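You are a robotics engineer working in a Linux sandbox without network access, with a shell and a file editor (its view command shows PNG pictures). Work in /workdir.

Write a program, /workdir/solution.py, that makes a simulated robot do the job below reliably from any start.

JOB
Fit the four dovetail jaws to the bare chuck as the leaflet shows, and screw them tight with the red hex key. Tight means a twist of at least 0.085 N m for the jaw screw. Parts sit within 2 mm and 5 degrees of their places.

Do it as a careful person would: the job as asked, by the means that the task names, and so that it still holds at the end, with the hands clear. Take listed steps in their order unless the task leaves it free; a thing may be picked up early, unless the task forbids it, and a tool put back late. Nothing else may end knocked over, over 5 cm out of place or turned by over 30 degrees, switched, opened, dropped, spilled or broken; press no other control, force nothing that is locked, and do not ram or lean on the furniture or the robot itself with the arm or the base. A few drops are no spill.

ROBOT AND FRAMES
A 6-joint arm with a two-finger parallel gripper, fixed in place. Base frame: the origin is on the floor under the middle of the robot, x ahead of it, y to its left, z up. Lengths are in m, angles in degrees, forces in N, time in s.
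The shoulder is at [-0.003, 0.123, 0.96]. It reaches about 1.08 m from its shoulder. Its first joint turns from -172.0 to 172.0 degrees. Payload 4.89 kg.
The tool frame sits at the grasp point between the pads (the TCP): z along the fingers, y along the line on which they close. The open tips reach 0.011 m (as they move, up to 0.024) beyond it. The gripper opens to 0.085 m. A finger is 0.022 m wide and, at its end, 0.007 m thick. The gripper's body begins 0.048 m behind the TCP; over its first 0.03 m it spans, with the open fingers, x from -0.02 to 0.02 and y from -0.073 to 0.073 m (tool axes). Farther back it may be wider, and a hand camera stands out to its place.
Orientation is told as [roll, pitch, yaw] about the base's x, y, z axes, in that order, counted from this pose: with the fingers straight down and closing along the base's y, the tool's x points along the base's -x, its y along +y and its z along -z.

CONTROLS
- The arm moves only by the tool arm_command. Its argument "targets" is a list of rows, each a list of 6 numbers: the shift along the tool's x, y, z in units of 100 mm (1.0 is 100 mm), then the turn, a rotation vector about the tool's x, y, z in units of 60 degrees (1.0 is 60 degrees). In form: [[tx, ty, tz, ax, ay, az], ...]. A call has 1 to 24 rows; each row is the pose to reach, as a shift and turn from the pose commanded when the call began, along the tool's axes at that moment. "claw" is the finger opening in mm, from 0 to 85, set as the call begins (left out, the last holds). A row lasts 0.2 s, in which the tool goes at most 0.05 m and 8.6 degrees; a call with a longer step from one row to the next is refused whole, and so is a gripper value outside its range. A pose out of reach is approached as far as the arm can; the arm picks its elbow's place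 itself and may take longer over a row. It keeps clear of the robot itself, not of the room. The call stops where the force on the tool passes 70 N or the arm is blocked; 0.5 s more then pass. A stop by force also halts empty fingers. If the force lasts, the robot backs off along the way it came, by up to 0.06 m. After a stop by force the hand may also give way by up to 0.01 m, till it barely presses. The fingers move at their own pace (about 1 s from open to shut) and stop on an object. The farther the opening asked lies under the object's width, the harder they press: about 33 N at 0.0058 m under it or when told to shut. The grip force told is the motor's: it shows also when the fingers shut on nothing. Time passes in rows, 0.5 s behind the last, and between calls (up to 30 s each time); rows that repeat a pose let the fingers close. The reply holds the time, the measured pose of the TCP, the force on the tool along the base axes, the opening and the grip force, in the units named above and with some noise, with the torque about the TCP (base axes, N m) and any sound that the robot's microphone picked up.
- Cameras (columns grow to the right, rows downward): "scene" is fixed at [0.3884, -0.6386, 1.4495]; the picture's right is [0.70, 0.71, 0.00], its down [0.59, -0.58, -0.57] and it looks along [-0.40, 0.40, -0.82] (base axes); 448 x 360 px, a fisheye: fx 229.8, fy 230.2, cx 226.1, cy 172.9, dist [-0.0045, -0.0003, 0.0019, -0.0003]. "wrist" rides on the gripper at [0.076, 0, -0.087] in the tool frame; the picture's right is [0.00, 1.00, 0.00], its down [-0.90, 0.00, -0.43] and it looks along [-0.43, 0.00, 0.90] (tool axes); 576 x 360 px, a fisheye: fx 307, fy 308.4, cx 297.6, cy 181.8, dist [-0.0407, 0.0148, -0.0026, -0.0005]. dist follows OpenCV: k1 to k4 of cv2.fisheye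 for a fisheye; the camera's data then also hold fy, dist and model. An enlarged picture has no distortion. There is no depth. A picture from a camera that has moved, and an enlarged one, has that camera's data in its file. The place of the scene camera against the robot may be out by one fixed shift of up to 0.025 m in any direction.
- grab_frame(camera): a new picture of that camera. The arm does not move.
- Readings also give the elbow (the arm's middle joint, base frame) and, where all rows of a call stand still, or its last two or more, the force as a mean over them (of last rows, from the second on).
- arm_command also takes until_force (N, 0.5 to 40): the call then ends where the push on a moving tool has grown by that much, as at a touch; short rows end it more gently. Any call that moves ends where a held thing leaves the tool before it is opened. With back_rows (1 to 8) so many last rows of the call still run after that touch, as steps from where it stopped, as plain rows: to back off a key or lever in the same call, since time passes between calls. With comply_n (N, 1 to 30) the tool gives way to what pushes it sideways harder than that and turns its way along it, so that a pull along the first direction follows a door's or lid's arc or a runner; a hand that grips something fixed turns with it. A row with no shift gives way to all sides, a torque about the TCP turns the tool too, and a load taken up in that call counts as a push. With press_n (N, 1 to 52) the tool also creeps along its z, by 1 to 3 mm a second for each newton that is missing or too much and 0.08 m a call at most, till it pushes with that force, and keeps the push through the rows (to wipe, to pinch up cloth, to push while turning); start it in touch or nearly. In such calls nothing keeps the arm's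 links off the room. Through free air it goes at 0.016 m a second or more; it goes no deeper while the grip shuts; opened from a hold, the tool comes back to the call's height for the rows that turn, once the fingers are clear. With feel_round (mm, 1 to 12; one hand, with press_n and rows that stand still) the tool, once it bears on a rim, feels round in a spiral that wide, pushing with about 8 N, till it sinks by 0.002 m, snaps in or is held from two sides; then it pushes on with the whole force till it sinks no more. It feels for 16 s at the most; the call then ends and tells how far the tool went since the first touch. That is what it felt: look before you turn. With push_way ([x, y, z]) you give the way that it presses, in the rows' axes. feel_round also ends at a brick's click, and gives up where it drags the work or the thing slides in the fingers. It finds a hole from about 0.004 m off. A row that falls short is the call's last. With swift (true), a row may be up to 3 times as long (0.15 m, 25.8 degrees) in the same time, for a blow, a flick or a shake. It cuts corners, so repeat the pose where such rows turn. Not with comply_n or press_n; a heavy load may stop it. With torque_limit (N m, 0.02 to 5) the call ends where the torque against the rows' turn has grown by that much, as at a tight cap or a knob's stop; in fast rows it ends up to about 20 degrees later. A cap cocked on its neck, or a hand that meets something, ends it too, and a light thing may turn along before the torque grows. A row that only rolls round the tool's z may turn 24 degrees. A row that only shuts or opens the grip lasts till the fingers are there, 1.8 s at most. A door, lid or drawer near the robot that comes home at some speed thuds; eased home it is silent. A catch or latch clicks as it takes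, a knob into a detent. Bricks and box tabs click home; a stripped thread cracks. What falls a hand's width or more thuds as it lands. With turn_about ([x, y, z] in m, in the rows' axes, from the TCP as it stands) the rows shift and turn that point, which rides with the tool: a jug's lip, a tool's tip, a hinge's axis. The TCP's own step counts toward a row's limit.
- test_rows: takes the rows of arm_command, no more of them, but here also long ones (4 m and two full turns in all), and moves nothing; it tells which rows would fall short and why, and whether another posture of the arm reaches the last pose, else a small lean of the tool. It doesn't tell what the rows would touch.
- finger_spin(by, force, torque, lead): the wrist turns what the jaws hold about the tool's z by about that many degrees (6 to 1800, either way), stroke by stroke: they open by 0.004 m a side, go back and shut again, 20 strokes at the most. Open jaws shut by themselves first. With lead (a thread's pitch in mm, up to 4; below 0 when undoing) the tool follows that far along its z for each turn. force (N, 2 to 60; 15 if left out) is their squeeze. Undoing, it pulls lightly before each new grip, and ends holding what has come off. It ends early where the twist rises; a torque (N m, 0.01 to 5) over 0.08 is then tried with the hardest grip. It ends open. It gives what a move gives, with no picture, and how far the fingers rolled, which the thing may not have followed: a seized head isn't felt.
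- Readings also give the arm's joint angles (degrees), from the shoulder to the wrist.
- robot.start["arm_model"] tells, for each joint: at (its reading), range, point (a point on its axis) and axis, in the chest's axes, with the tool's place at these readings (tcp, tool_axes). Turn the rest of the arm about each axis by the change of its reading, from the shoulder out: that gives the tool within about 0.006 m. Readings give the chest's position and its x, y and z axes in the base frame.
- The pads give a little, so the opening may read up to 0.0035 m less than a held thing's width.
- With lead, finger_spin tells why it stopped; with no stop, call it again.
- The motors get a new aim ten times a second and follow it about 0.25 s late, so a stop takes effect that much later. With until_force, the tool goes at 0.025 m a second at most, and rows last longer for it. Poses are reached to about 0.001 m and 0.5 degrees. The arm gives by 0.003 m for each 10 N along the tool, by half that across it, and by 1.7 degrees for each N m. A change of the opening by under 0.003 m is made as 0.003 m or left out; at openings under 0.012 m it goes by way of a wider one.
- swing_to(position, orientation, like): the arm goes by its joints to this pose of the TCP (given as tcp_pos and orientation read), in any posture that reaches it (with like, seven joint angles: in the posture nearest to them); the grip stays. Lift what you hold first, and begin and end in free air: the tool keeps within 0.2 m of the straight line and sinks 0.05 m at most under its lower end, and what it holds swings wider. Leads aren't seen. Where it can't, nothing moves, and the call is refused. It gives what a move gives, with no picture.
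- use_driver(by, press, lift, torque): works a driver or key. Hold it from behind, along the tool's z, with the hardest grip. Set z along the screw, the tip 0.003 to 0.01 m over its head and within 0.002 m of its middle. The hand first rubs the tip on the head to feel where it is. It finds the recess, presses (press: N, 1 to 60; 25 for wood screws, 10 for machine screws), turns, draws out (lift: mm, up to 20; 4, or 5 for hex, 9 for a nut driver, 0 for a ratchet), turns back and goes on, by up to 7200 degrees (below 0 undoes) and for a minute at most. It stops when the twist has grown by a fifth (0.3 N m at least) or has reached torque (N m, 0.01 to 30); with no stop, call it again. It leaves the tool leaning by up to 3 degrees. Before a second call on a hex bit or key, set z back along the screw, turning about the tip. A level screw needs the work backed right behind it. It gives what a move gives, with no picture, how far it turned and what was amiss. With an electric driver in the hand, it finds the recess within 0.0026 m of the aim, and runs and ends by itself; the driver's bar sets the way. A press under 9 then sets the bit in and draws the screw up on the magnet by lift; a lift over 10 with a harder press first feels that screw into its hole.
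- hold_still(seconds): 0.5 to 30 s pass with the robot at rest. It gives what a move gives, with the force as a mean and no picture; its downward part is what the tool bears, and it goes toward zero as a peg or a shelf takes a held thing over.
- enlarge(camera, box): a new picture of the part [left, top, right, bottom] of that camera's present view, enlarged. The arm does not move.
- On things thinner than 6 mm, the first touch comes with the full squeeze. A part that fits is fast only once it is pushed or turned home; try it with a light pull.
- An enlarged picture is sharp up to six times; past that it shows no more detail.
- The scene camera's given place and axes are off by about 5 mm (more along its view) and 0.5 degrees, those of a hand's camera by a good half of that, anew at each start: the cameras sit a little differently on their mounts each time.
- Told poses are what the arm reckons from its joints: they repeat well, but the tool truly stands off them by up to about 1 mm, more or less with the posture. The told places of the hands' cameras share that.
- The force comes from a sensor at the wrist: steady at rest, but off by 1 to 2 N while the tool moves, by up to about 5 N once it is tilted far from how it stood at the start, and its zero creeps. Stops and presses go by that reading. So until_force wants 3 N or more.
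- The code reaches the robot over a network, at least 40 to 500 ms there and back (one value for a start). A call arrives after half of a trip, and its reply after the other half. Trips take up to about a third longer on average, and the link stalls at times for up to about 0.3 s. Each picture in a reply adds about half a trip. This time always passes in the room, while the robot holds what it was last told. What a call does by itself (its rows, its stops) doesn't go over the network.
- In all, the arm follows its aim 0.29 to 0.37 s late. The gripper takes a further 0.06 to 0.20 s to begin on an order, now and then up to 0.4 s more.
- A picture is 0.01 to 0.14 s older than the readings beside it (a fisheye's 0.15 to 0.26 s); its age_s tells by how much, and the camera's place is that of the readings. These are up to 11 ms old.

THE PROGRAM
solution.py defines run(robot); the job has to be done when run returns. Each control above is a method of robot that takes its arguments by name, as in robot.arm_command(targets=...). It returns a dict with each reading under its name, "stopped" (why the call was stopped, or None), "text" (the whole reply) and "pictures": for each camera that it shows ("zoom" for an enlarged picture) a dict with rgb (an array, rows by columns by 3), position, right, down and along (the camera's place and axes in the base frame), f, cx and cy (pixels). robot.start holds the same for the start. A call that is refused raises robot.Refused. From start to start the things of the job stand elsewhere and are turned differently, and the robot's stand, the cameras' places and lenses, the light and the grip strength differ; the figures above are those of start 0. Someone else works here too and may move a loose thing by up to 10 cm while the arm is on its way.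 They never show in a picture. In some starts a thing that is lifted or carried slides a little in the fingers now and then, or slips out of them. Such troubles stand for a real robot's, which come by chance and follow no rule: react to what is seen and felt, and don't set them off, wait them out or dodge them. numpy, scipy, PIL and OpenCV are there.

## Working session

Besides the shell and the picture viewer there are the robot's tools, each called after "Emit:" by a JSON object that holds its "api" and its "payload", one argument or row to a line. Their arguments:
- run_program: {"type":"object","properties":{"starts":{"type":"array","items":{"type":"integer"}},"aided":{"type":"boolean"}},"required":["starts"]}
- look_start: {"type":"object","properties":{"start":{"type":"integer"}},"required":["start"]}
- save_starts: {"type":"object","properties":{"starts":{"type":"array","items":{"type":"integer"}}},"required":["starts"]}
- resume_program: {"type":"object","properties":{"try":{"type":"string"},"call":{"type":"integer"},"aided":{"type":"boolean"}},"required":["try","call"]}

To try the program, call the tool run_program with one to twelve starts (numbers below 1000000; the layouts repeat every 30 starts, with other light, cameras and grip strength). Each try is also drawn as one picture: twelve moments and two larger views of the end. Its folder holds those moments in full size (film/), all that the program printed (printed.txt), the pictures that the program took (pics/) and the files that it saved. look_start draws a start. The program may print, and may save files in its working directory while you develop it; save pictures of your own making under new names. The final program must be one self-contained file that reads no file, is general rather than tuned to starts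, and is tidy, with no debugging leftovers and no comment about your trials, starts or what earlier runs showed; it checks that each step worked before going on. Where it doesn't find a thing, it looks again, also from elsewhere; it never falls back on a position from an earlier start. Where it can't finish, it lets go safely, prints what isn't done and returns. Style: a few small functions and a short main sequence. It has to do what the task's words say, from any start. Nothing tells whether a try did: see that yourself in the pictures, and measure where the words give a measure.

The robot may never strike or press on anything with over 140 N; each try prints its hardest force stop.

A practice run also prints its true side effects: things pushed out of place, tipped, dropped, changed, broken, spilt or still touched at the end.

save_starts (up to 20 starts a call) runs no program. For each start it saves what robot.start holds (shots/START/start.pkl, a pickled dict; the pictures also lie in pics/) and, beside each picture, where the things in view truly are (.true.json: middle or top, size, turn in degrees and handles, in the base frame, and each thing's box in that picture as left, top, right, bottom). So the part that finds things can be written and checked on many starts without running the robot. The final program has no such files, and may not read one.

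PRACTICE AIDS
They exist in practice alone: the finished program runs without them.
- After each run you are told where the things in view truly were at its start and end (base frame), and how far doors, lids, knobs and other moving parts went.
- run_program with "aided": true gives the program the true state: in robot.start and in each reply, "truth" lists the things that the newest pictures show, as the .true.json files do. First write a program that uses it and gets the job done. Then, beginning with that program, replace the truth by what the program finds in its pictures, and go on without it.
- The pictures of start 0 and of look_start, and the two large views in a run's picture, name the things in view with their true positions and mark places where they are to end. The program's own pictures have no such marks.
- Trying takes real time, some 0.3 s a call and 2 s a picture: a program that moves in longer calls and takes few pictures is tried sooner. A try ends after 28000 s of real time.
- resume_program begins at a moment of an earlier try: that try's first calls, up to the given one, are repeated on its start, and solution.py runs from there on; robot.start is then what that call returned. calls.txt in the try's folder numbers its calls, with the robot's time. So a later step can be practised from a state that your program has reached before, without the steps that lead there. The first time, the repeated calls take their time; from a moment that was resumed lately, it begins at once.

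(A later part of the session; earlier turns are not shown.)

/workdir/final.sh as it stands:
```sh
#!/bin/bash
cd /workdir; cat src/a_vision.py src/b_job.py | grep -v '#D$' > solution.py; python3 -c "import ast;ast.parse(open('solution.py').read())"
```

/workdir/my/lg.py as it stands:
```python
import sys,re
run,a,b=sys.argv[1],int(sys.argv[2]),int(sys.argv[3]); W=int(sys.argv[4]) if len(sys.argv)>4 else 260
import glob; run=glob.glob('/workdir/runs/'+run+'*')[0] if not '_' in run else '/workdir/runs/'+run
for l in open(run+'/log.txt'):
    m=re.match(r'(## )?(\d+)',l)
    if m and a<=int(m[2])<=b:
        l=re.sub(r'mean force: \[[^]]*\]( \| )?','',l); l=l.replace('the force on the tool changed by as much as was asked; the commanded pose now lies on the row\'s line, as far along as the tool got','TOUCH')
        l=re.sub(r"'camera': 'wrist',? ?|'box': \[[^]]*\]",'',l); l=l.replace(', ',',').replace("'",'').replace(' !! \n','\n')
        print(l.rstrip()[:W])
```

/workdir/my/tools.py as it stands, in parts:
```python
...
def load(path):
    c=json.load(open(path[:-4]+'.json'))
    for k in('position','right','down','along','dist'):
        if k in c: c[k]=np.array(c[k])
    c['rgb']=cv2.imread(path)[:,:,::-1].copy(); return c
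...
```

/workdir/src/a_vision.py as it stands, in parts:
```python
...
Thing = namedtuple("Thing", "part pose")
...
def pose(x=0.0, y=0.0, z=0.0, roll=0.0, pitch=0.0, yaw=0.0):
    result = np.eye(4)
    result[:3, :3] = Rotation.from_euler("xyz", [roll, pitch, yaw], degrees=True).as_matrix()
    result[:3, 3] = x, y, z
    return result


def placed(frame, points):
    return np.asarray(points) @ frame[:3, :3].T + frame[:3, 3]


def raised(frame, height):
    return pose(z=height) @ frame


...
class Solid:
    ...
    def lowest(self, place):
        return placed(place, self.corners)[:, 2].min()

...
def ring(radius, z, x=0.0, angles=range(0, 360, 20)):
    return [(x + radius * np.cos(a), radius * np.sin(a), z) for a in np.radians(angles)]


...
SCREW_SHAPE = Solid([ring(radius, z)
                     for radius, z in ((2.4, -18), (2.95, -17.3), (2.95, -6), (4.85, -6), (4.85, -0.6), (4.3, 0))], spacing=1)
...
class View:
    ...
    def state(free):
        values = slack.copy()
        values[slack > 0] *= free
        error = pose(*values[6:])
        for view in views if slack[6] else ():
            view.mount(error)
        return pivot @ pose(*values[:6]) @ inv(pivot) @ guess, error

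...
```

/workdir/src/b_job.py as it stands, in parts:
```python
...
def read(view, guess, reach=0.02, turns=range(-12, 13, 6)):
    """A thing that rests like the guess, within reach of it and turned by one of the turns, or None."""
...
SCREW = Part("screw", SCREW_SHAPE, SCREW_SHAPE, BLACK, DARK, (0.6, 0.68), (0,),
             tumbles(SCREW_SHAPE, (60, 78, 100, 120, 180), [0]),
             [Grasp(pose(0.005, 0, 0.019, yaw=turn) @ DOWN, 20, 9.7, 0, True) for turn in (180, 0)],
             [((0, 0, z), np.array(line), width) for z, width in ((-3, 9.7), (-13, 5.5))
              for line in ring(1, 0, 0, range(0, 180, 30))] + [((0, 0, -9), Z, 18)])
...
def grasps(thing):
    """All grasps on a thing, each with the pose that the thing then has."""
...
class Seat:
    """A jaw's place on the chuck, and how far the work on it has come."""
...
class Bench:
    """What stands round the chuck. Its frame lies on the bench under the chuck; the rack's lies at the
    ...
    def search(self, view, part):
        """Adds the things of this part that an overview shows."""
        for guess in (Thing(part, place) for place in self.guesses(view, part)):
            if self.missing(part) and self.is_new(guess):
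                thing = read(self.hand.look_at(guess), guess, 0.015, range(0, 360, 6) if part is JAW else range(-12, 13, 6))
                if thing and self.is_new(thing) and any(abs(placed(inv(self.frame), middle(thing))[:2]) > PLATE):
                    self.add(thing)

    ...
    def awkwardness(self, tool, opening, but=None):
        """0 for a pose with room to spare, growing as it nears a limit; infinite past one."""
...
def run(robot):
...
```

Emit:
{"api": "run_program", "payload": {
  "starts": [54,51,50,53,55,56,57,58,59,52],
  "aided": true
}}

```text
start 54: the program ran to its end; ended at 1138 s after 729 calls; force stops 0; side effects: none; picture: runs/034_start54/film.png
truly, at the start (base frame, m): dovetail jaw middle [0.517, 0.241, 0.753], turned -125.0 degrees; dovetail jaw middle [0.473, 0.081, 0.753], turned 120.0 degrees; dovetail jaw middle [0.727, -0.01, 0.753], turned 13.0 degrees; dovetail jaw middle [0.615, 0.215, 0.753], turned 135.0 degrees; jaw screw middle [0.441, -0.113, 0.774], turned 179.0 degrees; jaw screw middle [0.487, -0.114, 0.774], turned 179.0 degrees; jaw screw middle [0.533, -0.115, 0.774], turned 179.0 degrees; jaw screw middle [0.579, -0.116, 0.774], turned 179.0 degrees; red hex key middle [0.633, -0.117, 0.797], turned -91.0 degrees; screw rack middle [0.533, -0.115, 0.758], turned -91.0 degrees; miniature volcano bowl middle [0.47, -0.2, 0.751], turned -70.0 degrees; cherry egg cup middle [0.555, -0.2, 0.76], turned -90.0 degrees; purpleheart ring box middle [0.47, -0.285, 0.76], turned -90.0 degrees; walnut napkin ring middle [0.555, -0.285, 0.756], turned -90.0 degrees; address label middle [0.7, -0.25, 0.815], turned -90.0 degrees; label feeder middle [0.726, -0.25, 0.777], turned -90.0 degrees
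truly, at the end (base frame, m): dovetail jaw middle [0.63, 0.042, 0.829], turned -89.0 degrees; dovetail jaw middle [0.662, 0.075, 0.829], turned -1.0 degrees; dovetail jaw middle [0.597, 0.075, 0.829], turned -179.0 degrees; dovetail jaw middle [0.63, 0.108, 0.829], turned 89.0 degrees; jaw screw middle [0.591, 0.075, 0.827], turned 11.0 degrees; jaw screw middle [0.669, 0.075, 0.827], turned 172.0 degrees; jaw screw middle [0.63, 0.114, 0.827], turned -27.0 degrees; jaw screw middle [0.63, 0.036, 0.827], turned 90.0 degrees; red hex key middle [0.635, -0.12, 0.797], turned -94.0 degrees; screw rack middle [0.535, -0.114, 0.758], turned -94.0 degrees; cherry egg cup middle [0.555, -0.2, 0.76], turned -90.0 degrees; miniature volcano bowl middle [0.47, -0.2, 0.751], turned -70.0 degrees; address label middle [0.7, -0.25, 0.815], turned -90.0 degrees; chuck jaws leaflet middle [0.921, -0.045, 0.873], turned -84.0 degrees; label feeder middle [0.726, -0.25, 0.777], turned -90.0 degrees; walnut napkin ring middle [0.555, -0.285, 0.756], turned -90.0 degrees
truly, parts that move: postal carton left top flap turns from 90 (shut) to 0 (open) degrees: 0 at the start, 0 to 0 on the way, 0 at the end; postal carton left wall turns from 90 (shut) to 0 (open) degrees: 2 at the start, 2 to 2 on the way, 2 at the end; postal carton left bottom flap turns from 90 (shut) to 0 (open) degrees: 0 at the start, 0 to 0 on the way, 0 at the end; postal carton front bottom flap turns from 90 (shut) to 0 (open) degrees: 0 at the start, 0 to 0 on the way, 0 at the end
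Trying again: the thing slipped out of the fingers.
Trying again: the thing slipped out of the fingers.
Trying again: the thing slipped out of the fingers.
Trying again: the fingers met something.
Trying again: the thing slipped out of the fingers.
Trying again: the fingers did not close on the screw.

start 51: the program ran to its end; ended at 3418 s after 1347 calls; force stops 1, the hardest at 70 N; side effects: none; picture: runs/034_start51/film.png
truly, at the start (base frame, m): dovetail jaw middle [0.736, 0.177, 0.753], turned 180.0 degrees; dovetail jaw middle [0.714, 0.006, 0.753], turned 123.0 degrees; dovetail jaw middle [0.54, 0.231, 0.753], turned -54.0 degrees; dovetail jaw middle [0.459, 0.049, 0.753], turned 165.0 degrees; jaw screw middle [0.552, -0.116, 0.774], turned -175.0 degrees; jaw screw middle [0.598, -0.112, 0.774], turned -175.0 degrees; jaw screw middle [0.643, -0.108, 0.774], turned -175.0 degrees; jaw screw middle [0.689, -0.104, 0.774], turned -175.0 degrees; red hex key middle [0.743, -0.1, 0.797], turned -85.0 degrees; screw rack middle [0.643, -0.108, 0.758], turned -85.0 degrees; cherry egg cup middle [0.555, -0.2, 0.76], turned -90.0 degrees; miniature volcano bowl middle [0.47, -0.2, 0.751], turned -70.0 degrees; address label middle [0.7, -0.25, 0.815], turned -90.0 degrees; walnut napkin ring middle [0.555, -0.285, 0.756], turned -90.0 degrees; label feeder middle [0.726, -0.25, 0.777], turned -90.0 degrees; purpleheart ring box middle [0.47, -0.285, 0.76], turned -90.0 degrees
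truly, at the end (base frame, m): 
truly, parts that move: postal carton left top flap turns from 90 (shut) to 0 (open) degrees: 0 at the start, 0 to 0 on the way, 0 at the end; postal carton left wall turns from 90 (shut) to 0 (open) degrees: 2 at the start, 2 to 2 on the way, 2 at the end; postal carton left bottom flap turns from 90 (shut) to 0 (open) degrees: 0 at the start, 0 to 0 on the way, 0 at the end; postal carton front top flap turns from 90 (shut) to 0 (open) degrees: 0 at the start, 0 to 0 on the way, 0 at the end; postal carton front bottom flap turns from 90 (shut) to 0 (open) degrees: 0 at the start, 0 to 0 on the way, 0 at the end
Trying again: the thing slipped out of the fingers.
Trying again: the thing slipped out of the fingers.
Trying again: the thing slipped out of the fingers.
Trying again: the thing slipped out of the fingers.

start 50: the program ran to its end; ended at 2506 s after 1140 calls; force stops 0; side effects: none; picture: runs/034_start50/film.png
truly, at the start (base frame, m): dovetail jaw middle [0.495, 0.254, 0.753], turned 157.0 degrees; dovetail jaw middle [0.652, 0.355, 0.753], turned -44.0 degrees; dovetail jaw middle [0.828, 0.216, 0.753], turned 38.0 degrees; dovetail jaw middle [0.555, 0.358, 0.753], turned -148.0 degrees; jaw screw middle [0.556, 0.083, 0.774], turned 178.0 degrees; jaw screw middle [0.602, 0.082, 0.774], turned 178.0 degrees; jaw screw middle [0.647, 0.08, 0.774], turned 178.0 degrees; jaw screw middle [0.693, 0.078, 0.774], turned 178.0 degrees; screw rack middle [0.647, 0.08, 0.758], turned -92.0 degrees
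truly, at the end (base frame, m): dovetail jaw middle [0.68, 0.257, 0.829], turned 90.0 degrees; dovetail jaw middle [0.647, 0.225, 0.829], turned 180.0 degrees; dovetail jaw middle [0.68, 0.192, 0.829], turned -90.0 degrees; dovetail jaw middle [0.713, 0.225, 0.829], turned 0.0 degrees; jaw screw middle [0.68, 0.264, 0.827], turned -89.0 degrees; jaw screw middle [0.679, 0.219, 0.817], turned -40.0 degrees; jaw screw middle [0.68, 0.186, 0.827], turned 90.0 degrees; jaw screw middle [0.693, 0.123, 0.744], turned -151.0 degrees; red hex key middle [0.77, 0.372, 0.748], turned 30.0 degrees; screw rack middle [0.647, 0.08, 0.758], turned -92.0 degrees; chuck jaws leaflet middle [0.99, 0.237, 0.873], turned -92.0 degrees; cherry egg cup middle [0.605, -0.05, 0.76], turned -90.0 degrees; address label middle [0.75, -0.1, 0.815], turned -90.0 degrees; label feeder middle [0.776, -0.1, 0.777], turned -90.0 degrees; miniature volcano bowl middle [0.52, -0.05, 0.751], turned -70.0 degrees; walnut napkin ring middle [0.605, -0.135, 0.756], turned -90.0 degrees
truly, parts that move: postal carton left top flap turns from 90 (shut) to 0 (open) degrees: 0 at the start, 0 to 0 on the way, 0 at the end; postal carton left wall turns from 90 (shut) to 0 (open) degrees: 2 at the start, 2 to 2 on the way, 2 at the end; postal carton left bottom flap turns from 90 (shut) to 0 (open) degrees: 0 at the start, 0 to 0 on the way, 0 at the end; postal carton front bottom flap turns from 90 (shut) to 0 (open) degrees: 0 at the start, 0 to 0 on the way, 0 at the end; postal carton front top flap turns from 90 (shut) to 0 (open) degrees: 0 at the start, 0 to 0 on the way, 0 at the end
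Trying again: the jaw slipped out of the fingers.
Trying again: the thing slipped out of the fingers.
Trying again: the thing slipped out of the fingers.
Trying again: no screw can be grasped.
Trying again: no screw can be grasped.
Trying again: no screw can be grasped.
Trying again: no screw can be grasped.

start 53: the program ran to its end; ended at 1897 s after 930 calls; force stops 0; side effects: none; picture: runs/034_start53/film.png
truly, at the start (base frame, m): dovetail jaw middle [0.547, 0.037, 0.753], turned 9.0 degrees; dovetail jaw middle [0.578, 0.216, 0.753], turned -153.0 degrees; dovetail jaw middle [0.703, 0.298, 0.753], turned -121.0 degrees; jaw screw middle [0.596, -0.101, 0.774], turned -173.0 degrees; jaw screw middle [0.642, -0.095, 0.774], turned -173.0 degrees; miniature volcano bowl middle [0.52, -0.2, 0.751], turned -70.0 degrees; cherry egg cup middle [0.605, -0.2, 0.76], turned -90.0 degrees; purpleheart ring box middle [0.52, -0.285, 0.76], turned -90.0 degrees; screw rack middle [0.688, -0.09, 0.758], turned -83.0 degrees; walnut napkin ring middle [0.605, -0.285, 0.756], turned -90.0 degrees; red hex key middle [0.787, -0.079, 0.797], turned -83.0 degrees; address label middle [0.75, -0.25, 0.815], turned -90.0 degrees
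truly, at the end (base frame, m): dovetail jaw middle [0.713, 0.075, 0.829], turned 0.0 degrees; dovetail jaw middle [0.68, 0.042, 0.829], turned -90.0 degrees; dovetail jaw middle [0.647, 0.075, 0.829], turned -180.0 degrees; dovetail jaw middle [0.68, 0.108, 0.829], turned 90.0 degrees; jaw screw middle [0.596, -0.101, 0.774], turned 96.0 degrees; jaw screw middle [0.68, 0.114, 0.827], turned -82.0 degrees; jaw screw middle [0.646, 0.036, 0.752], turned -150.0 degrees; jaw screw middle [0.68, 0.036, 0.827], turned 134.0 degrees; red hex key middle [0.787, -0.079, 0.797], turned -83.0 degrees; screw rack middle [0.688, -0.09, 0.758], turned -83.0 degrees; chuck jaws leaflet middle [1.022, 0.087, 0.873], turned -90.0 degrees; cherry egg cup middle [0.605, -0.2, 0.76], turned -90.0 degrees; address label middle [0.75, -0.25, 0.815], turned -90.0 degrees; label feeder middle [0.776, -0.25, 0.777], turned -90.0 degrees; miniature volcano bowl middle [0.52, -0.2, 0.751], turned -70.0 degrees; walnut napkin ring middle [0.605, -0.285, 0.756], turned -90.0 degrees
truly, parts that move: postal carton left bottom flap turns from 90 (shut) to 0 (open) degrees: 0 at the start, 0 to 0 on the way, 0 at the end; postal carton left wall turns from 90 (shut) to 0 (open) degrees: 2 at the start, 2 to 2 on the way, 2 at the end; postal carton left top flap turns from 90 (shut) to 0 (open) degrees: 0 at the start, 0 to 0 on the way, 0 at the end
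Trying again: the fingers did not close on the jaw.
Trying again: the jaw slipped out of the fingers.
Trying again: the jaw slipped out of the fingers.
Trying again: the thing slipped out of the fingers.
Trying again: the thing slipped out of the fingers.
Trying again: the thing slipped out of the fingers.
Trying again: the arm fell short.

start 55: the program ran to its end; ended at 2569 s after 1117 calls; force stops 0; side effects: none; picture: runs/034_start55/film.png
truly, at the start (base frame, m): dovetail jaw middle [0.609, 0.217, 0.753], turned 17.0 degrees; dovetail jaw middle [0.814, 0.24, 0.753], turned 175.0 degrees; dovetail jaw middle [0.919, 0.123, 0.753], turned 33.0 degrees; dovetail jaw middle [0.657, 0.058, 0.753], turned 53.0 degrees; jaw screw middle [0.637, -0.107, 0.774], turned -173.0 degrees; jaw screw middle [0.729, -0.095, 0.774], turned -173.0 degrees; miniature volcano bowl middle [0.62, -0.2, 0.751], turned -70.0 degrees; purpleheart ring box middle [0.62, -0.285, 0.76], turned -90.0 degrees; cherry egg cup middle [0.705, -0.2, 0.76], turned -90.0 degrees; walnut napkin ring middle [0.705, -0.285, 0.756], turned -90.0 degrees; screw rack middle [0.729, -0.095, 0.758], turned -83.0 degrees; red hex key middle [0.828, -0.082, 0.797], turned -83.0 degrees; postal carton left bottom flap middle [0.645, -0.42, 0.748], turned to 0.0 degrees (shut 90.0, open 0.0); address label middle [0.85, -0.25, 0.815], turned -90.0 degrees; postal carton front bottom flap middle [0.641, -0.45, 0.742], turned to 0.0 degrees (shut 90.0, open 0.0); postal carton left wall middle [0.73, -0.42, 0.748], turned to 2.0 degrees (shut 90.0, open 0.0)
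truly, at the end (base frame, m): 
truly, parts that move: postal carton left bottom flap turns from 90 (shut) to 0 (open) degrees: 0 at the start, 0 to 0 on the way, 0 at the end; postal carton front bottom flap turns from 90 (shut) to 0 (open) degrees: 0 at the start, 0 to 0 on the way, 0 at the end; postal carton left wall turns from 90 (shut) to 0 (open) degrees: 2 at the start, 2 to 2 on the way, 2 at the end; postal carton left top flap turns from 90 (shut) to 0 (open) degrees: 0 at the start, 0 to 0 on the way, 0 at the end; postal carton front top flap turns from 90 (shut) to 0 (open) degrees: 0 at the start, 0 to 0 on the way, 0 at the end
Trying again: the thing slipped out of the fingers.
Trying again: the thing slipped out of the fingers.
Trying again: the fingers did not close on the screw.
Trying again: the thing slipped out of the fingers.
Trying again: no screw can be grasped.
Trying again: no screw can be grasped.
Trying again: no screw can be grasped.

start 56: the program ran to its end; ended at 3733 s after 1501 calls; force stops 0; side effects: none; picture: runs/034_start56/film.png
truly, at the start (base frame, m): dovetail jaw middle [0.487, 0.053, 0.753], turned 118.0 degrees; dovetail jaw middle [0.533, 0.154, 0.753], turned 122.0 degrees; dovetail jaw middle [0.632, 0.254, 0.753], turned -51.0 degrees; dovetail jaw middle [0.762, 0.271, 0.753], turned 118.0 degrees
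truly, at the end (base frame, m): dovetail jaw middle [0.713, 0.125, 0.829], turned 0.0 degrees; dovetail jaw middle [0.68, 0.158, 0.829], turned 90.0 degrees; dovetail jaw middle [0.68, 0.092, 0.829], turned -90.0 degrees; dovetail jaw middle [0.647, 0.125, 0.829], turned 179.0 degrees; jaw screw middle [0.55, -0.129, 0.744], turned -28.0 degrees; jaw screw middle [0.68, 0.164, 0.827], turned -66.0 degrees; jaw screw middle [0.675, -0.21, 0.744], turned 150.0 degrees; red hex key middle [0.498, 0.245, 0.748], turned -90.0 degrees; screw rack middle [0.657, -0.046, 0.758], turned -101.0 degrees
truly, parts that move: postal carton left bottom flap turns from 90 (shut) to 0 (open) degrees: 0 at the start, 0 to 0 on the way, 0 at the end; postal carton left wall turns from 90 (shut) to 0 (open) degrees: 2 at the start, 2 to 2 on the way, 2 at the end; postal carton front bottom flap turns from 90 (shut) to 0 (open) degrees: 0 at the start, 0 to 0 on the way, 0 at the end; postal carton left top flap turns from 90 (shut) to 0 (open) degrees: 0 at the start, 0 to 0 on the way, 0 at the end; postal carton front top flap turns from 90 (shut) to 0 (open) degrees: 0 at the start, 0 to 0 on the way, 0 at the end
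Trying again: the fingers did not close on the jaw.
Trying again: the thing slipped out of the fingers.
Trying again: the thing slipped out of the fingers.
Trying again: the thing slipped out of the fingers.
Trying again: no screw can be grasped.
Trying again: no screw can be grasped.
on.py", line 482, in move
    stopped = self.send(steps + steps[-1:], **options)
  File "solution.py", line 1244, in _dropping_send
    return _send(self, steps, **options)
  File "solution.py", line 465, in send
    return self.note(self.robot.arm_command(targets=np.array(rows).tolist(), **options))
                     ~~~~~~~~~~~~~~~~~~~~~~^^^^^^^^^^^^^^^^^^^^^^^^^^^^^^^^^^^^^^^^^^^^
  File "solution.py", line 1187, in call
    if _T[1] > _CAP[0]: raise RuntimeError("development call cap")
                        ^^^^^^^^^^^^^^^^^^^^^^^^^^^^^^^^^^^^^^^^^^
RuntimeError: development call cap

start 57: the program ran to its end; ended at 1454 s after 984 calls; force stops 0; side effects: none; picture: runs/034_start57/film.png
truly, at the start (base frame, m): dovetail jaw middle [0.671, 0.049, 0.753], turned -122.0 degrees; dovetail jaw middle [0.66, 0.278, 0.753], turned 33.0 degrees; dovetail jaw middle [0.676, 0.153, 0.753], turned -110.0 degrees; dovetail jaw middle [0.836, 0.233, 0.753], turned 63.0 degrees; jaw screw middle [0.657, -0.065, 0.774], turned 177.0 degrees; jaw screw middle [0.703, -0.067, 0.774], turned 177.0 degrees; red hex key middle [0.849, -0.075, 0.797], turned -93.0 degrees; screw rack middle [0.749, -0.07, 0.758], turned -93.0 degrees
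truly, at the end (base frame, m): dovetail jaw middle [0.83, 0.042, 0.829], turned -90.0 degrees; dovetail jaw middle [0.797, 0.075, 0.829], turned -180.0 degrees; dovetail jaw middle [0.863, 0.075, 0.829], turned 0.0 degrees; dovetail jaw middle [0.83, 0.107, 0.829], turned 90.0 degrees; jaw screw middle [0.869, 0.075, 0.827], turned 77.0 degrees; jaw screw middle [0.83, 0.114, 0.827], turned -90.0 degrees; jaw screw middle [0.847, -0.038, 0.744], turned 79.0 degrees; jaw screw middle [0.83, 0.036, 0.827], turned 91.0 degrees; red hex key middle [0.849, -0.075, 0.797], turned -93.0 degrees; screw rack middle [0.749, -0.07, 0.758], turned -93.0 degrees; cherry egg cup middle [0.755, -0.2, 0.76], turned -90.0 degrees; miniature volcano bowl middle [0.67, -0.2, 0.751], turned -70.0 degrees; address label middle [0.9, -0.25, 0.815], turned -90.0 degrees; chuck jaws leaflet middle [1.138, 0.007, 0.873], turned -86.0 degrees; label feeder middle [0.926, -0.25, 0.777], turned -90.0 degrees; walnut napkin ring middle [0.755, -0.285, 0.756], turned -90.0 degrees
truly, parts that move: postal carton left wall turns from 90 (shut) to 0 (open) degrees: 2 at the start, 2 to 2 on the way, 2 at the end; postal carton left bottom flap turns from 90 (shut) to 0 (open) degrees: 0 at the start, 0 to 0 on the way, 0 at the end; postal carton left top flap turns from 90 (shut) to 0 (open) degrees: 0 at the start, 0 to 0 on the way, 0 at the end; postal carton front bottom flap turns from 90 (shut) to 0 (open) degrees: 0 at the start, 0 to 0 on the way, 0 at the end
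Trying again: the fingers did not close on the jaw.
Trying again: the thing slipped out of the fingers.
Trying again: the thing slipped out of the fingers.
Trying again: the thing slipped out of the fingers.
Trying again: no screw can be grasped.
Trying again: no screw can be grasped.
Trying again: no screw can be grasped.
Trying again: no screw can be grasped.
Trying again: no screw can be grasped.
Trying again: no screw can be grasped.
Trying again: no screw can be grasped.
Trying again: no screw can be grasped.
Trying again: no screw can be grasped.
Trying again: no screw can be grasped.
Trying again: no screw can be grasped.
Trying again: no screw can be grasped.

start 58: the program ran to its end; ended at 1483 s after 720 calls; force stops 0; side effects: none; picture: runs/034_start58/film.png
truly, at the start (base frame, m): dovetail jaw middle [0.624, 0.35, 0.753], turned 147.0 degrees; dovetail jaw middle [0.567, 0.178, 0.753], turned -81.0 degrees; dovetail jaw middle [0.858, 0.344, 0.753], turned 121.0 degrees; dovetail jaw middle [0.847, 0.265, 0.753], turned 100.0 degrees; jaw screw middle [0.596, 0.046, 0.774], turned -179.0 degrees; jaw screw middle [0.642, 0.048, 0.774], turned -179.0 degrees; jaw screw middle [0.688, 0.049, 0.774], turned -179.0 degrees; screw rack middle [0.688, 0.049, 0.758], turned -89.0 degrees; red hex key middle [0.788, 0.051, 0.797], turned -89.0 degrees; miniature volcano bowl middle [0.57, -0.1, 0.751], turned -70.0 degrees; cherry egg cup middle [0.655, -0.1, 0.76], turned -90.0 degrees; purpleheart ring box middle [0.57, -0.185, 0.76], turned -90.0 degrees
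truly, at the end (base frame, m): dovetail jaw middle [0.698, 0.175, 0.829], turned -180.0 degrees; dovetail jaw middle [0.73, 0.142, 0.829], turned -89.0 degrees; dovetail jaw middle [0.763, 0.175, 0.829], turned 0.0 degrees; dovetail jaw middle [0.73, 0.208, 0.829], turned 90.0 degrees; jaw screw middle [0.689, 0.126, 0.752], turned -75.0 degrees; jaw screw middle [0.756, 0.09, 0.744], turned -35.0 degrees; screw rack middle [0.688, 0.049, 0.758], turned -89.0 degrees; red hex key middle [0.788, 0.051, 0.797], turned -89.0 degrees
truly, parts that move: postal carton left wall turns from 90 (shut) to 0 (open) degrees: 2 at the start, 2 to 2 on the way, 2 at the end; postal carton left top flap turns from 90 (shut) to 0 (open) degrees: 0 at the start, 0 to 0 on the way, 0 at the end; postal carton left bottom flap turns from 90 (shut) to 0 (open) degrees: 0 at the start, 0 to 0 on the way, 0 at the end; postal carton front bottom flap turns from 90 (shut) to 0 (open) degrees: 0 at the start, 0 to 0 on the way, 0 at the end
Trying again: the fingers did not close on the jaw.
Trying again: the thing slipped out of the fingers.
Trying again: the thing slipped out of the fingers.
Trying again: the thing slipped out of the fingers.

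start 59: the program ran to its end; ended at 490 s after 374 calls; force stops 0; side effects: none; picture: runs/034_start59/film.png
truly, at the start (base frame, m): dovetail jaw middle [0.845, 0.062, 0.753], turned 66.0 degrees; dovetail jaw middle [0.582, 0.256, 0.753], turned -72.0 degrees; dovetail jaw middle [0.511, 0.092, 0.753], turned 2.0 degrees; dovetail jaw middle [0.58, 0.113, 0.753], turned -130.0 degrees; jaw screw middle [0.512, -0.065, 0.774], turned 167.0 degrees; jaw screw middle [0.557, -0.075, 0.774], turned 167.0 degrees; jaw screw middle [0.602, -0.086, 0.774], turned 167.0 degrees; jaw screw middle [0.646, -0.096, 0.774], turned 167.0 degrees; red hex key middle [0.699, -0.108, 0.797], turned -103.0 degrees; screw rack middle [0.602, -0.086, 0.758], turned -103.0 degrees; chuck jaws leaflet middle [1.008, 0.045, 0.873], turned -88.0 degrees
truly, at the end (base frame, m): dovetail jaw middle [0.68, 0.108, 0.829], turned 90.0 degrees; dovetail jaw middle [0.68, 0.042, 0.829], turned -90.0 degrees; dovetail jaw middle [0.647, 0.075, 0.829], turned -180.0 degrees; dovetail jaw middle [0.712, 0.075, 0.829], turned 0.0 degrees; jaw screw middle [0.641, 0.075, 0.827], turned -148.0 degrees; jaw screw middle [0.719, 0.075, 0.827], turned 150.0 degrees; jaw screw middle [0.68, 0.114, 0.827], turned -122.0 degrees; jaw screw middle [0.68, 0.036, 0.827], turned 88.0 degrees; red hex key middle [0.699, -0.108, 0.797], turned -103.0 degrees; screw rack middle [0.602, -0.086, 0.758], turned -103.0 degrees; cherry egg cup middle [0.605, -0.2, 0.76], turned -90.0 degrees; miniature volcano bowl middle [0.52, -0.2, 0.751], turned -70.0 degrees; address label middle [0.75, -0.25, 0.815], turned -90.0 degrees; chuck jaws leaflet middle [1.008, 0.045, 0.873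], turned -88.0 degrees; label feeder middle [0.776, -0.25, 0.777], turned -90.0 degrees; walnut napkin ring middle [0.605, -0.285, 0.756], turned -90.0 degrees
truly, parts that move: postal carton left wall turns from 90 (shut) to 0 (open) degrees: 2 at the start, 2 to 2 on the way, 2 at the end; postal carton left bottom flap turns from 90 (shut) to 0 (open) degrees: 0 at the start, 0 to 0 on the way, 0 at the end
Trying again: the thing slipped out of the fingers.
Trying again: the thing slipped out of the fingers.
Trying again: the thing slipped out of the fingers.
Trying again: the thing slipped out of the fingers.

start 52: the program ran to its end; ended at 1695 s after 1177 calls; force stops 0; side effects: none; picture: runs/034_start52/film.png
truly, at the start (base frame, m): dovetail jaw middle [0.98, 0.248, 0.753], turned 3.0 degrees; dovetail jaw middle [0.716, 0.304, 0.753], turned 117.0 degrees; dovetail jaw middle [0.693, 0.166, 0.753], turned 137.0 degrees; dovetail jaw middle [0.973, 0.065, 0.753], turned -79.0 degrees; miniature volcano bowl middle [0.67, -0.15, 0.751], turned -70.0 degrees; cherry egg cup middle [0.755, -0.15, 0.76], turned -90.0 degrees; purpleheart ring box middle [0.67, -0.235, 0.76], turned -90.0 degrees; screw rack middle [0.87, -0.073, 0.758], turned -93.0 degrees
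truly, at the end (base frame, m): dovetail jaw middle [0.797, 0.125, 0.829], turned 179.0 degrees; dovetail jaw middle [0.83, 0.157, 0.829], turned 91.0 degrees; dovetail jaw middle [0.83, 0.092, 0.829], turned -90.0 degrees; dovetail jaw middle [0.863, 0.125, 0.829], turned 0.0 degrees; jaw screw middle [0.791, 0.125, 0.827], turned 88.0 degrees; jaw screw middle [0.869, 0.125, 0.827], turned 150.0 degrees; jaw screw middle [0.83, 0.164, 0.827], turned -60.0 degrees; jaw screw middle [0.83, 0.086, 0.827], turned -1.0 degrees; screw rack middle [0.87, -0.073, 0.758], turned -93.0 degrees; red hex key middle [0.97, -0.078, 0.797], turned -93.0 degrees; cherry egg cup middle [0.755, -0.15, 0.76], turned -90.0 degrees; miniature volcano bowl middle [0.67, -0.15, 0.751], turned -70.0 degrees; address label middle [0.9, -0.2, 0.815], turned -90.0 degrees; chuck jaws leaflet middle [1.133, 0.042, 0.873], turned -93.0 degrees; label feeder middle [0.926, -0.2, 0.777], turned -90.0 degrees; walnut napkin ring middle [0.755, -0.235, 0.756], turned -90.0 degrees
truly, parts that move: postal carton left top flap turns from 90 (shut) to 0 (open) degrees: 0 at the start, 0 to 0 on the way, 0 at the end; postal carton left wall turns from 90 (shut) to 0 (open) degrees: 2 at the start, 2 to 2 on the way, 2 at the end
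Trying again: the fingers did not close on the jaw.
Trying again: the thing slipped out of the fingers.
Trying again: the thing slipped out of the fingers.
Trying again: the thing slipped out of the fingers.
Trying again: the thing slipped out of the fingers.
```

```bash
cd /workdir && ./final.sh; cat > my/t55.py <<'E'
import re,glob,sys,numpy as np
for f in sorted(glob.glob(f'runs/{sys.argv[1]}*/log.txt')):
    print('=====',f.split('/')[1]); L=open(f).read().split('\n'); chuck=None; line=''; on=False; ns=0
    for i,l in enumerate(L):
        m=re.match(r'## (\d+) t\d+ (\w+) ?(.*)',l)
        if not m: continue
        n,k,r=m.groups()
        if k=='calibrate': chuck=np.array(re.search(r'<([^>]*)>',r)[1].split(),float)[:3]/1000
        if k=='DROP':
            on=True; p=np.array(re.search(r'<([^>]*)>',r)[1].split(),float)[:3]/1000; seen=set()
            for q in L[i:i+75]:
                if re.match(r'\d+ (enl|gra)',q): seen|={(a,t) for a,t in re.findall(r'screw (\[[^]]*\]) y\S+ t(\d+)',q) if int(t)>12 or abs(eval(a)[2]-0.774)>0.001 and abs(eval(a)[2]-0.827)>0.001}
            print(line); line=f"{n} DROP at {np.round((p-chuck)*1000)[:2]} z{p[2]:.3f} -> "+' '.join(f"{np.round((np.array(eval(a))-chuck*[1,1,0])*1000).astype(int)}t{t}" for a,t in list(seen)[:2])+' :'
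        elif on:
            if k=='study': ns+=1; continue
            if k in('hunt','plan','park','MISHAP','DEFEAT','STEP','UNGRASPABLE','stuck') and ns: line+=f' s{ns}'; ns=0
            if k=='hunt': line+=f' H{r.split()[0][0]}'
            if k=='plan': line+=f' P{r.split()[1][:4].rstrip(".")}'
            if k=='park': line+=' park'
            if k=='MISHAP' and 'thing slipped' not in r: line+=f' !{n}'+r.split()[-1]
            if k in('DEFEAT','STEP','UNGRASPABLE','stuck'): line+=' '+k[:4]
    print(re.sub(r'(( s\d+ Hs)+ UNGR Pinf !\d+grasped){3,}',' ...loop',line)[:420])
E
python3 my/t55.py 034 | cut -c1-330; grep -m2 -oE 'key \[[^]]*\] y\S+ t\S+' runs/034_start50/log.txt runs/034_start56/log.txt; grep -n 'stopped in\|leant' runs/034_start5[13]/log.txt | grep -v 'force on the tool changed\|held thing' | cut -c1-330
```

```text
===== 034_start50

262 DROP at [  6. -92.] z0.886 -> [ -33 -145  829]t0 [  13 -102  744]t78 : s1 Hs UNGR P1.77 STEP UNGR P1.77
337 DROP at [-19.  -8.] z0.886 -> [ -1  -6 817]t78 [  13 -102  744]t78 : s1 Hs s5 Hs P41.7 park s1 Hk s1 Hs s18 UNGR P1.77 STEP UNGR Pinf !627grasped s1 Hk s2 Hs s15 UNGR Pinf !789grasped s1 Hk s2 Hs s16 UNGR Pinf !959grasped s1 Hk s2 Hs s18 UNGR Pinf !1137grasped DEFE
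===== 034_start51

205 DROP at [  59. -179.] z0.837 -> [  59 -179  829]t1 [  14 -183  829]t0 : P1.84 STEP P1.85
262 DROP at [  4. -42.] z0.885 ->  : s18 P1.86 STEP P1.87
455 DROP at [ -59. -159.] z0.885 -> [ -18 -100  744]t78 : s1 Hs s19 P28.1 s19 P1.86 STEP s15 Hs P42.4 park
995 DROP at [ 36. -86.] z0.873 ->  : s1 Hk s21 Hk s18 DEFE
===== 034_start52

281 DROP at [  33. -125.] z0.885 -> [  35 -100  799]t78 [  36 -100  744]t78 : s1 Hs P29.5 park s1 Hs P27.1 park s1 Hs P21.7 P1.80 STEP P1.80
521 DROP at [  28. -138.] z0.886 -> [  22 -117  799]t78 [  22 -117  744]t78 : s1 Hs P29.1 park s1 Hs P27.0 park s1 Hs P21.8 P1.80 STEP P1.80
751 DROP at [  -6. -194.] z0.885 ->  : s1 Hs P37.2 park s1 Hs P26.5 park s1 Hs P21.0 P1.80 STEP P1.80
1000 DROP at [ -47. -115.] z0.885 -> [-46 -85 744]t78 : s1 Hs P29.4 park s1 Hs P21.9 P1.80 STEP
===== 034_start53

285 DROP at [  1. -39.] z0.868 -> [-34 -39 752]t78 [   8 -165  830]t0 : STEP P1.85
315 DROP at [  4. -73.] z0.886 -> [-34 -39 752]t78 : s14 Hs s4 P1.85 STEP P1.86
503 DROP at [-21. -87.] z0.884 -> [-33 -90 744]t78 [-34 -39 752]t78 : s1 Hs s9 Hs P34.1 park s1 Hs s16 Hs P22.3 s15 Hs P42.3 !925short DEFE
===== 034_start54

184 DROP at [ -51. -190.] z0.863 -> [ -50 -191  829]t0 [  0 -39 875]t1 : P1.85 STEP P1.85
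242 DROP at [ -97. -190.] z0.838 -> [ -97 -190  829]t0 [  1  40 875]t0 : P1.85 STEP P1.86
301 DROP at [-39. -80.] z0.885 -> [-23 -90 749]t180 : s1 Hs P40.9 !348something s1 Hs P43.2 park s1 Hs P22.3 P1.85 STEP P1.88
528 DROP at [-137. -121.] z0.885 -> [-78 -57 744]t78 : s1 Hs P26.4 P1.87 !623screw s1 Hs P31.1 P1.86 STEP
===== 034_start55

182 DROP at [  -6. -164.] z0.839 -> [  -7 -204  744]t78 : s1 Hs s3 Hs P42.5 park s1 Hk s1 Hs P33.9 park s1 Hk s1 Hs P21.8 s1 Hk P1.84 STEP P1.85
442 DROP at [-29. -74.] z0.886 -> [-74 -22 749]t1 [-74 -22 749]t2 : s1 Hk s1 Hs P37.4 !496screw s1 Hk s1 Hs UNGR P1.85 STEP UNGR P1.86
587 DROP at [ -91. -130.] z0.886 -> [-70 -11 744]t78 : s1 Hk s1 Hs s19 UNGR Pinf !759grasped s1 Hk s2 Hs s18 UNGR Pinf !934grasped s1 Hk s1 Hs s19 UNGR Pinf !1114grasped DEFE
===== 034_start56

203 DROP at [  23. -179.] z0.862 -> [  -4 -336  744]t78 [  -5 -336  744]t78 : s3 Hs P42.4 park s1 Hk s15 P1.78 STEP P1.78
441 DROP at [-43. -85.] z0.885 -> [-49 -82 744]t78 [  -5 -336  744]t78 : s1 Hk s5 Hs s13 P38.3 park s1 Hk s1 Hs s18 P26.6 s1 Hk s18 P1.78 STEP P1.78
1002 DROP at [-113. -153.] z0.886 -> [-130 -255  744]t78 [  -5 -336  744]t78 : s1 Hk s1 Hs s19 UNGR Pinf !1177grasped s1 Hk s2 Hs s18 UNGR Pinf !1354grasped s1 Hk s1 Hs
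===== 034_start57

214 DROP at [  0. -40.] z0.883 -> [ -81 -145  828]t0 [  16 -115  744]t77 : STEP P1.81
246 DROP at [-41. -54.] z0.885 -> [  1  39 874]t1 [-127 -142  829]t0 : s1 Hs UNGR P1.81 STEP UNGR P1.81
325 DROP at [-143. -119.] z0.886 -> [-121  -65  744]t78 [  16 -115  744]t77 : s1 Hs s1 Hs P24.9 park s1 Hs s1 Hs P22.2 s1 Hs UNGR P1.81 STEP UNGR Pinf !530grasped ...loop DEFE
===== 034_start58

200 DROP at [ -42. -125.] z0.839 -> [ -42 -126  829]t0 [ -88 -127  829]t0 : P1.79 STEP P1.79
257 DROP at [-53. -58.] z0.885 -> [-41 -49 752]t78 : s15 P1.79 STEP P3.57
427 DROP at [ 12. -94.] z0.886 -> [ 26 -85 744]t78 [-41 -49 752]t78 : s34 DEFE
===== 034_start59

191 DROP at [  0. -39.] z0.869 -> [ -79 -160  829]t0 : STEP P1.79
221 DROP at [ -79. -160.] z0.838 -> [-123 -150  829]t0 [  0  39 875]t1 : P1.79 STEP P1.80
276 DROP at [-123. -150.] z0.862 -> [ 39   0 876]t0 [-124 -150  830]t0 : P1.80 STEP P1.80
333 DROP at [-169. -139.] z0.862 -> [-40   0 875]t0 [-168 -140  829]t0 : P1.80 STEP
runs/034_start50/log.txt:key [0.747, 0.077, 0.797] y-92.0 t0
runs/034_start50/log.txt:key [0.747, 0.077, 0.797] y-92.0 t0
runs/034_start56/log.txt:key [0.756, -0.064, 0.797] y-101.0 t0
runs/034_start56/log.txt:key [0.756, -0.064, 0.797] y-101.0 t0
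runs/034_start51/log.txt:1047:821 arm {'claw': 0, 'n': 1} t1926.4 p[0.6137, -0.11, 0.8024] o[0.1, 0.2, 4.6] F[0.2, 0.4, -1.1] T[-0.03, 0.03, 0.03] w0.0088 g29.8 j6 -29.6 !! mean force: [-0.3, 0.64, 0.77] | stops so far: 1, the hardest at 70 N | stopped in row 1: the force on the tool passed its limit at 70 N (the readings are fr
runs/034_start53/log.txt:337:254 arm {'press_n': 15, 'push_way': [-0.027921638723568884, 0.02093425474882585, 0.9993908840234145], 'feel_round': 3, 'n': 4} t355.0 p[0.6562, 0.0757, 0.8537] o[-1.2, 0.9, -90.2] F[0.7, -1.0, 0.0] T[0.07, 0.09, 0.0] w0.0129 g33.9 j6 84.2 !! mean force: [0.65, -0.41, 6.62] | the tool went since the f
```

```bash
cd /workdir && for s in 50 51 53 55 56; do echo == $s; grep -E '^## .*(study screw 0\.(6[5-9]|[7-9])|hunt screw|plan screw [2-4]|measure screw .*<|park)' runs/034_start$s/log.txt | grep -B2 -A2 'plan screw 4[1-3]' | cut -c1-175 | head -11; done; python3 my/lg.py 034_start51 815 826 200 | cut -c1-200
```

```text
== 50
## 408 t661 study screw 0.697 (0.747 0.077 0.781)
## 408 t661 hunt screw (0.747 0.077 0.781) 0.534 <747.2 76.7 771.7 179.8 1.2 -178.6> 178.761 0.772
## 408 t661 plan screw 41.756 <747.2 76.7 771.7 179.8 1.2 -178.6> <757.4 76.9 802.7 180.0 -30.0 -178.6> 17.500 148.775
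## 420 t690 measure screw (0.300 0.410) <0.3 -0.0 0.5 -0.1 0.1 0.5>
## 420 t690 park screw 4.856 <756.0 392.3 744.7 179.2 81.1 -61.0> 148.874
== 51
## 979 t2352 study screw 0.708 (0.754 -0.099 0.783)
## 979 t2352 hunt screw (0.754 -0.099 0.783) 0.554 <753.8 -99.6 774.0 -179.4 0.8 -177.5> 179.020 0.774
## 979 t2352 plan screw 42.467 <753.8 -99.6 774.0 -179.4 0.8 -177.5> <738.1 -100.2 802.0 -180.0 30.0 -177.5> 17.500 150.809
## 991 t2385 measure screw (0.150 0.650) <-5.7 0.1 0.3 -0.1 -0.0 0.3>
## 991 t2385 park screw 3.420 <461.5 195.4 744.7 178.5 -79.2 -178.6> 150.819
== 53
## 918 t1869 study screw 0.715 (0.787 -0.078 0.780)
## 918 t1869 hunt screw (0.787 -0.078 0.780) 0.491 <787.1 -78.7 771.8 179.6 0.9 175.7> 179.026 0.772
## 918 t1869 plan screw 42.305 <787.1 -78.7 771.8 179.6 0.9 175.7> <802.5 -79.9 799.8 -180.0 -30.0 175.7> 17.500 149.106
== 55
## 232 t420 study screw 0.704 (0.828 -0.081 0.782)
## 232 t420 hunt screw (0.828 -0.081 0.782) 0.498 <828.1 -81.8 773.3 -178.7 -0.5 -171.2> 178.658 0.773
## 232 t420 plan screw 42.508 <828.1 -81.8 773.3 -178.7 -0.5 -171.2> <812.7 -83.9 801.3 -180.0 30.0 -171.2> 17.500 149.538
## 241 t447 measure screw (0.330 0.470) <0.0 -0.0 -0.1 -0.0 0.1 0.1>
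## 241 t447 park screw 2.729 <571.6 195.0 744.7 179.6 -80.6 -179.6> 149.438
== 56
## 247 t424 study screw 0.699 (0.756 -0.062 0.782)
## 247 t424 hunt screw (0.756 -0.062 0.782) 0.511 <756.2 -62.6 771.9 -179.0 0.0 179.7> 178.985 0.772
## 247 t424 plan screw 42.410 <756.2 -62.6 771.9 -179.0 0.0 179.7> <740.6 -62.3 799.9 180.0 30.0 179.7> 17.500 150.002
## 259 t456 measure screw (0.510 0.510) <0.1 -0.0 -0.1 0.1 0.1 -0.1>
## 259 t456 park screw 2.973 <471.1 245.9 744.7 -178.6 -80.1 178.6> 149.901
815 enl {}
## 815 t1917 read screw 0.810 0.911 <608.2 -110.3 783.0 0.0 0.0 4.3>
816 arm {claw: 20,n: 3} t1918.7 p[0.6133,-0.1098,0.8322] o[0.1,0.2,4.6] F[0.5,0.4,-0.6] T[-0.05,0.09,0.03] w0.0196 g0.1 j6 -29.6
817 arm {n: 2} t1920.0 p[0.6134,-0.1098,0.8324] o[0.1,0.2,4.6] F[0.5,0.4,-0.7] T[-0.04,0.08,0.02] w0.0196 g0.1 j6 -29.6
818 arm {n: 2} t1921.3 p[0.6132,-0.1098,0.8314] o[0.1,0.2,4.6] F[0.7,0.4,-0.7] T[-0.05,0.1,0.02] w0.0196 g0.1 j6 -29.6
819 arm {n: 2} t1922.7 p[0.6134,-0.1108,0.8322] o[0.1,0.2,4.6] F[0.2,0.8,-0.8] T[-0.09,0.03,0.03] w0.0196 g0.2 j6 -29.7
820 arm {until_force: 8,n: 3} t1925.0 p[0.6138,-0.1099,0.8017] o[0.1,0.2,4.6] F[0.1,0.4,-0.8] T[-0.04,0.02,0.03] w0.0196 g0.2 j6 -29.6
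821 arm {claw: 0,n: 1} t1926.4 p[0.6137,-0.11,0.8024] o[0.1,0.2,4.6] F[0.2,0.4,-1.1] T[-0.03,0.03,0.03] w0.0088 g29.8 j6 -29.6 !! stops so far: 1,the hardest at 70 N | stopped in row 1: the force on t
822 arm {n: 4} t1928.1 p[0.6137,-0.1101,0.8577] o[0.1,0.2,4.6] F[0.5,0.1,-1.3] T[0.01,0.07,0.01] w0.0088 g29.4 j6 -29.6 !! stops so far: 1,the hardest at 70 N
823 enl {}
## 823 t1928 measure screw (0.620 0.620) <0.5 -0.1 0.4 0.1 -0.5 0.3>
824 arm {n: 3} t1930.1 p[0.6135,-0.1096,0.9049] o[0.1,0.2,4.6] F[0.6,0.6,-1.6] T[-0.07,0.08,0.0] w0.0088 g29.7 j6 -29.6 !! stops so far: 1,the hardest at 70 N
825 arm {n: 6} t1932.2 p[0.6746,0.0749,0.9038] o[0.0,0.5,-0.1] F[0.5,-0.2,-1.3] T[0.04,0.07,0.01] w0.0088 g30.3 j6 -5.5 !! stops so far: 1,the hardest at 70 N
826 enl {}
## 826 t1932 measure screw (0.640 0.640) <0.7 -0.1 0.5 0.1 -0.7 0.3>
```

```bash
cd /workdir && cat > my/t56.py <<'E'
import sys,re,glob,pickle,numpy as np,time
from multiprocessing import Pool
src=open('/workdir/src/a_vision.py').read()+open('/workdir/src/b_job.py').read()
S=type(sys)('S'); S.dbg=lambda *a:None; exec(src,S.__dict__)
def bench_of(run):
    d=pickle.load(open(run+'/state.pkl','rb')); st=[v for v in d.values() if v['tag'].startswith('set_screw')][0]
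    b=S.Bench.__new__(S.Bench); b.frame,b.rack,b.left,b.leaflet=st['frame'],st['rack'],st['left'],st['leaflet']
    b.seats=[S.Seat('x',None) for _ in range(4)]
    for s in b.seats: s.jaw=np.eye(4)
    b.things=[S.Thing(S.KEY,b.rack@S.pose(z=0.08))]; b.failed_grasps=[]; b.pulled=0
    return b
def samples(b,n,seed):
    rng=np.random.default_rng(seed); out=[]
    while len(out)<n:
        x,y=rng.normal(-0.035,0.055),rng.normal(-0.09,0.045)
        p=S.placed(b.frame,(x,y,0)); rx,ry,_=S.placed(S.inv(b.rack),p)
        if np.hypot(x,y)<0.052 or (abs(rx)<0.037 and abs(ry-0.1)<0.127) or y<-0.2: continue
        on=abs(x)<0.055 and abs(y)<0.075
        if not on and abs(x)<0.062 and abs(y)<0.082: continue
        place=S.pose(*p,yaw=rng.uniform(0,360))@S.pose(pitch=78)@S.pose(yaw=rng.uniform(0,360))@S.pose(z=0.009)
        out.append((x,y,S.raised(place,S.BENCH_Z+0.008*on-S.SCREW_SHAPE.lowest(place))))
    return out
def can(b,part,place):
    t=S.Thing(part,place)
    return any(b.awkwardness(pl@g.pose,g.opening,t)<np.inf for pl,g in S.grasps(t))
def job(run):
    b=bench_of(run); out=[]
    for x,y,place in samples(b,14,hash(run[-2:])%1 + int(run[-2:])):
        r=[]
        for v in VARIANTS:
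            r.append(bool(r and r[-1]) or v(b,place))
        out.append((x,y,*r))
    return out
def oblique():
    extra=[((0,0,-8),np.cos(np.radians(a))*S.Z+np.sin(np.radians(a))*np.array(l),w) for a,w in((30,19),(60,15)) for l in S.ring(1,0,0,range(0,360,45))]
    return S.SCREW._replace(pinches=extra)
OB=oblique()
def v_nokey(b,place):
    k=b.things; b.things=[]; r=can(b,S.SCREW,place) or can(b,OB,place); b.things=k; return r
VARIANTS=[lambda b,p:can(b,S.SCREW,p),lambda b,p:can(b,OB,p),v_nokey]
if __name__=='__main__':
    t=time.time()
    with Pool() as p: R=np.array(sum(p.map(job,sorted(glob.glob('runs/034*'))),[]),float)
    print(R[:,2:].mean(0),time.time()-t)
    print(np.round(R[R[:,-1]==0][:,:2]*1000).astype(int).tolist())
E
nproc; python3 my/t56.py; grep -hE '^## .*study screw 0\.(6[0-9]|[7-9])' runs/034*/log.txt | awk '{print $6}' | sort | tr '\n' ' '
```

```text
2
[0.63571429 0.72857143 0.77857143] 84.47372031211853
[[-49, -57], [-39, -53], [-35, -65], [-21, -71], [2, -67], [-17, -60], [8, -74], [40, -72], [0, -74], [-63, -32], [-54, -53], [-52, -25], [36, -74], [36, -43], [18, -61], [-17, -69], [-26, -74], [-17, -55], [-7, -57], [-46, -60], [-67, -86], [6, -85], [-57, -87], [-54, 9], [7, -85], [45, -82], [-67, -64], [-66, -59], [-20, -73], [-64, -32], [-39, -51]]
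0.600 0.601 0.601 0.602 0.604 0.605 0.605 0.606 0.607 0.607 0.607 0.607 0.607 0.608 0.608 0.608 0.608 0.608 0.609 0.609 0.611 0.611 0.612 0.613 0.614 0.614 0.614 0.614 0.620 0.624 0.625 0.628 0.629 0.630 0.630 0.631 0.636 0.638 0.639 0.639 0.640 0.640 0.641 0.641 0.643 0.645 0.645 0.645 0.646 0.647 0.647 0.648 0.650 0.651 0.657 0.659 0.690 0.697 0.699 0.704 0.707 0.708 0.713 0.714 0.714 0.714 0.715 0.716 0.717 0.718 0.718 0.721 0.729 0.748 0.748 0.749 0.749 0.749 0.749 0.750 0.750 0.752 0.752 0.752 0.752 0.753 0.753 0.757 0.770 0.791 0.792 0.793 0.804 0.832 0.832 0.834 0.834 0.835 0.836 0.838 0.839 0.841 0.846 0.846 0.848 0.849 0.849 0.849 0.851 0.852 0.852 0.853 0.859 0.864 0.864 0.872 0.875 0.882 0.883 
```

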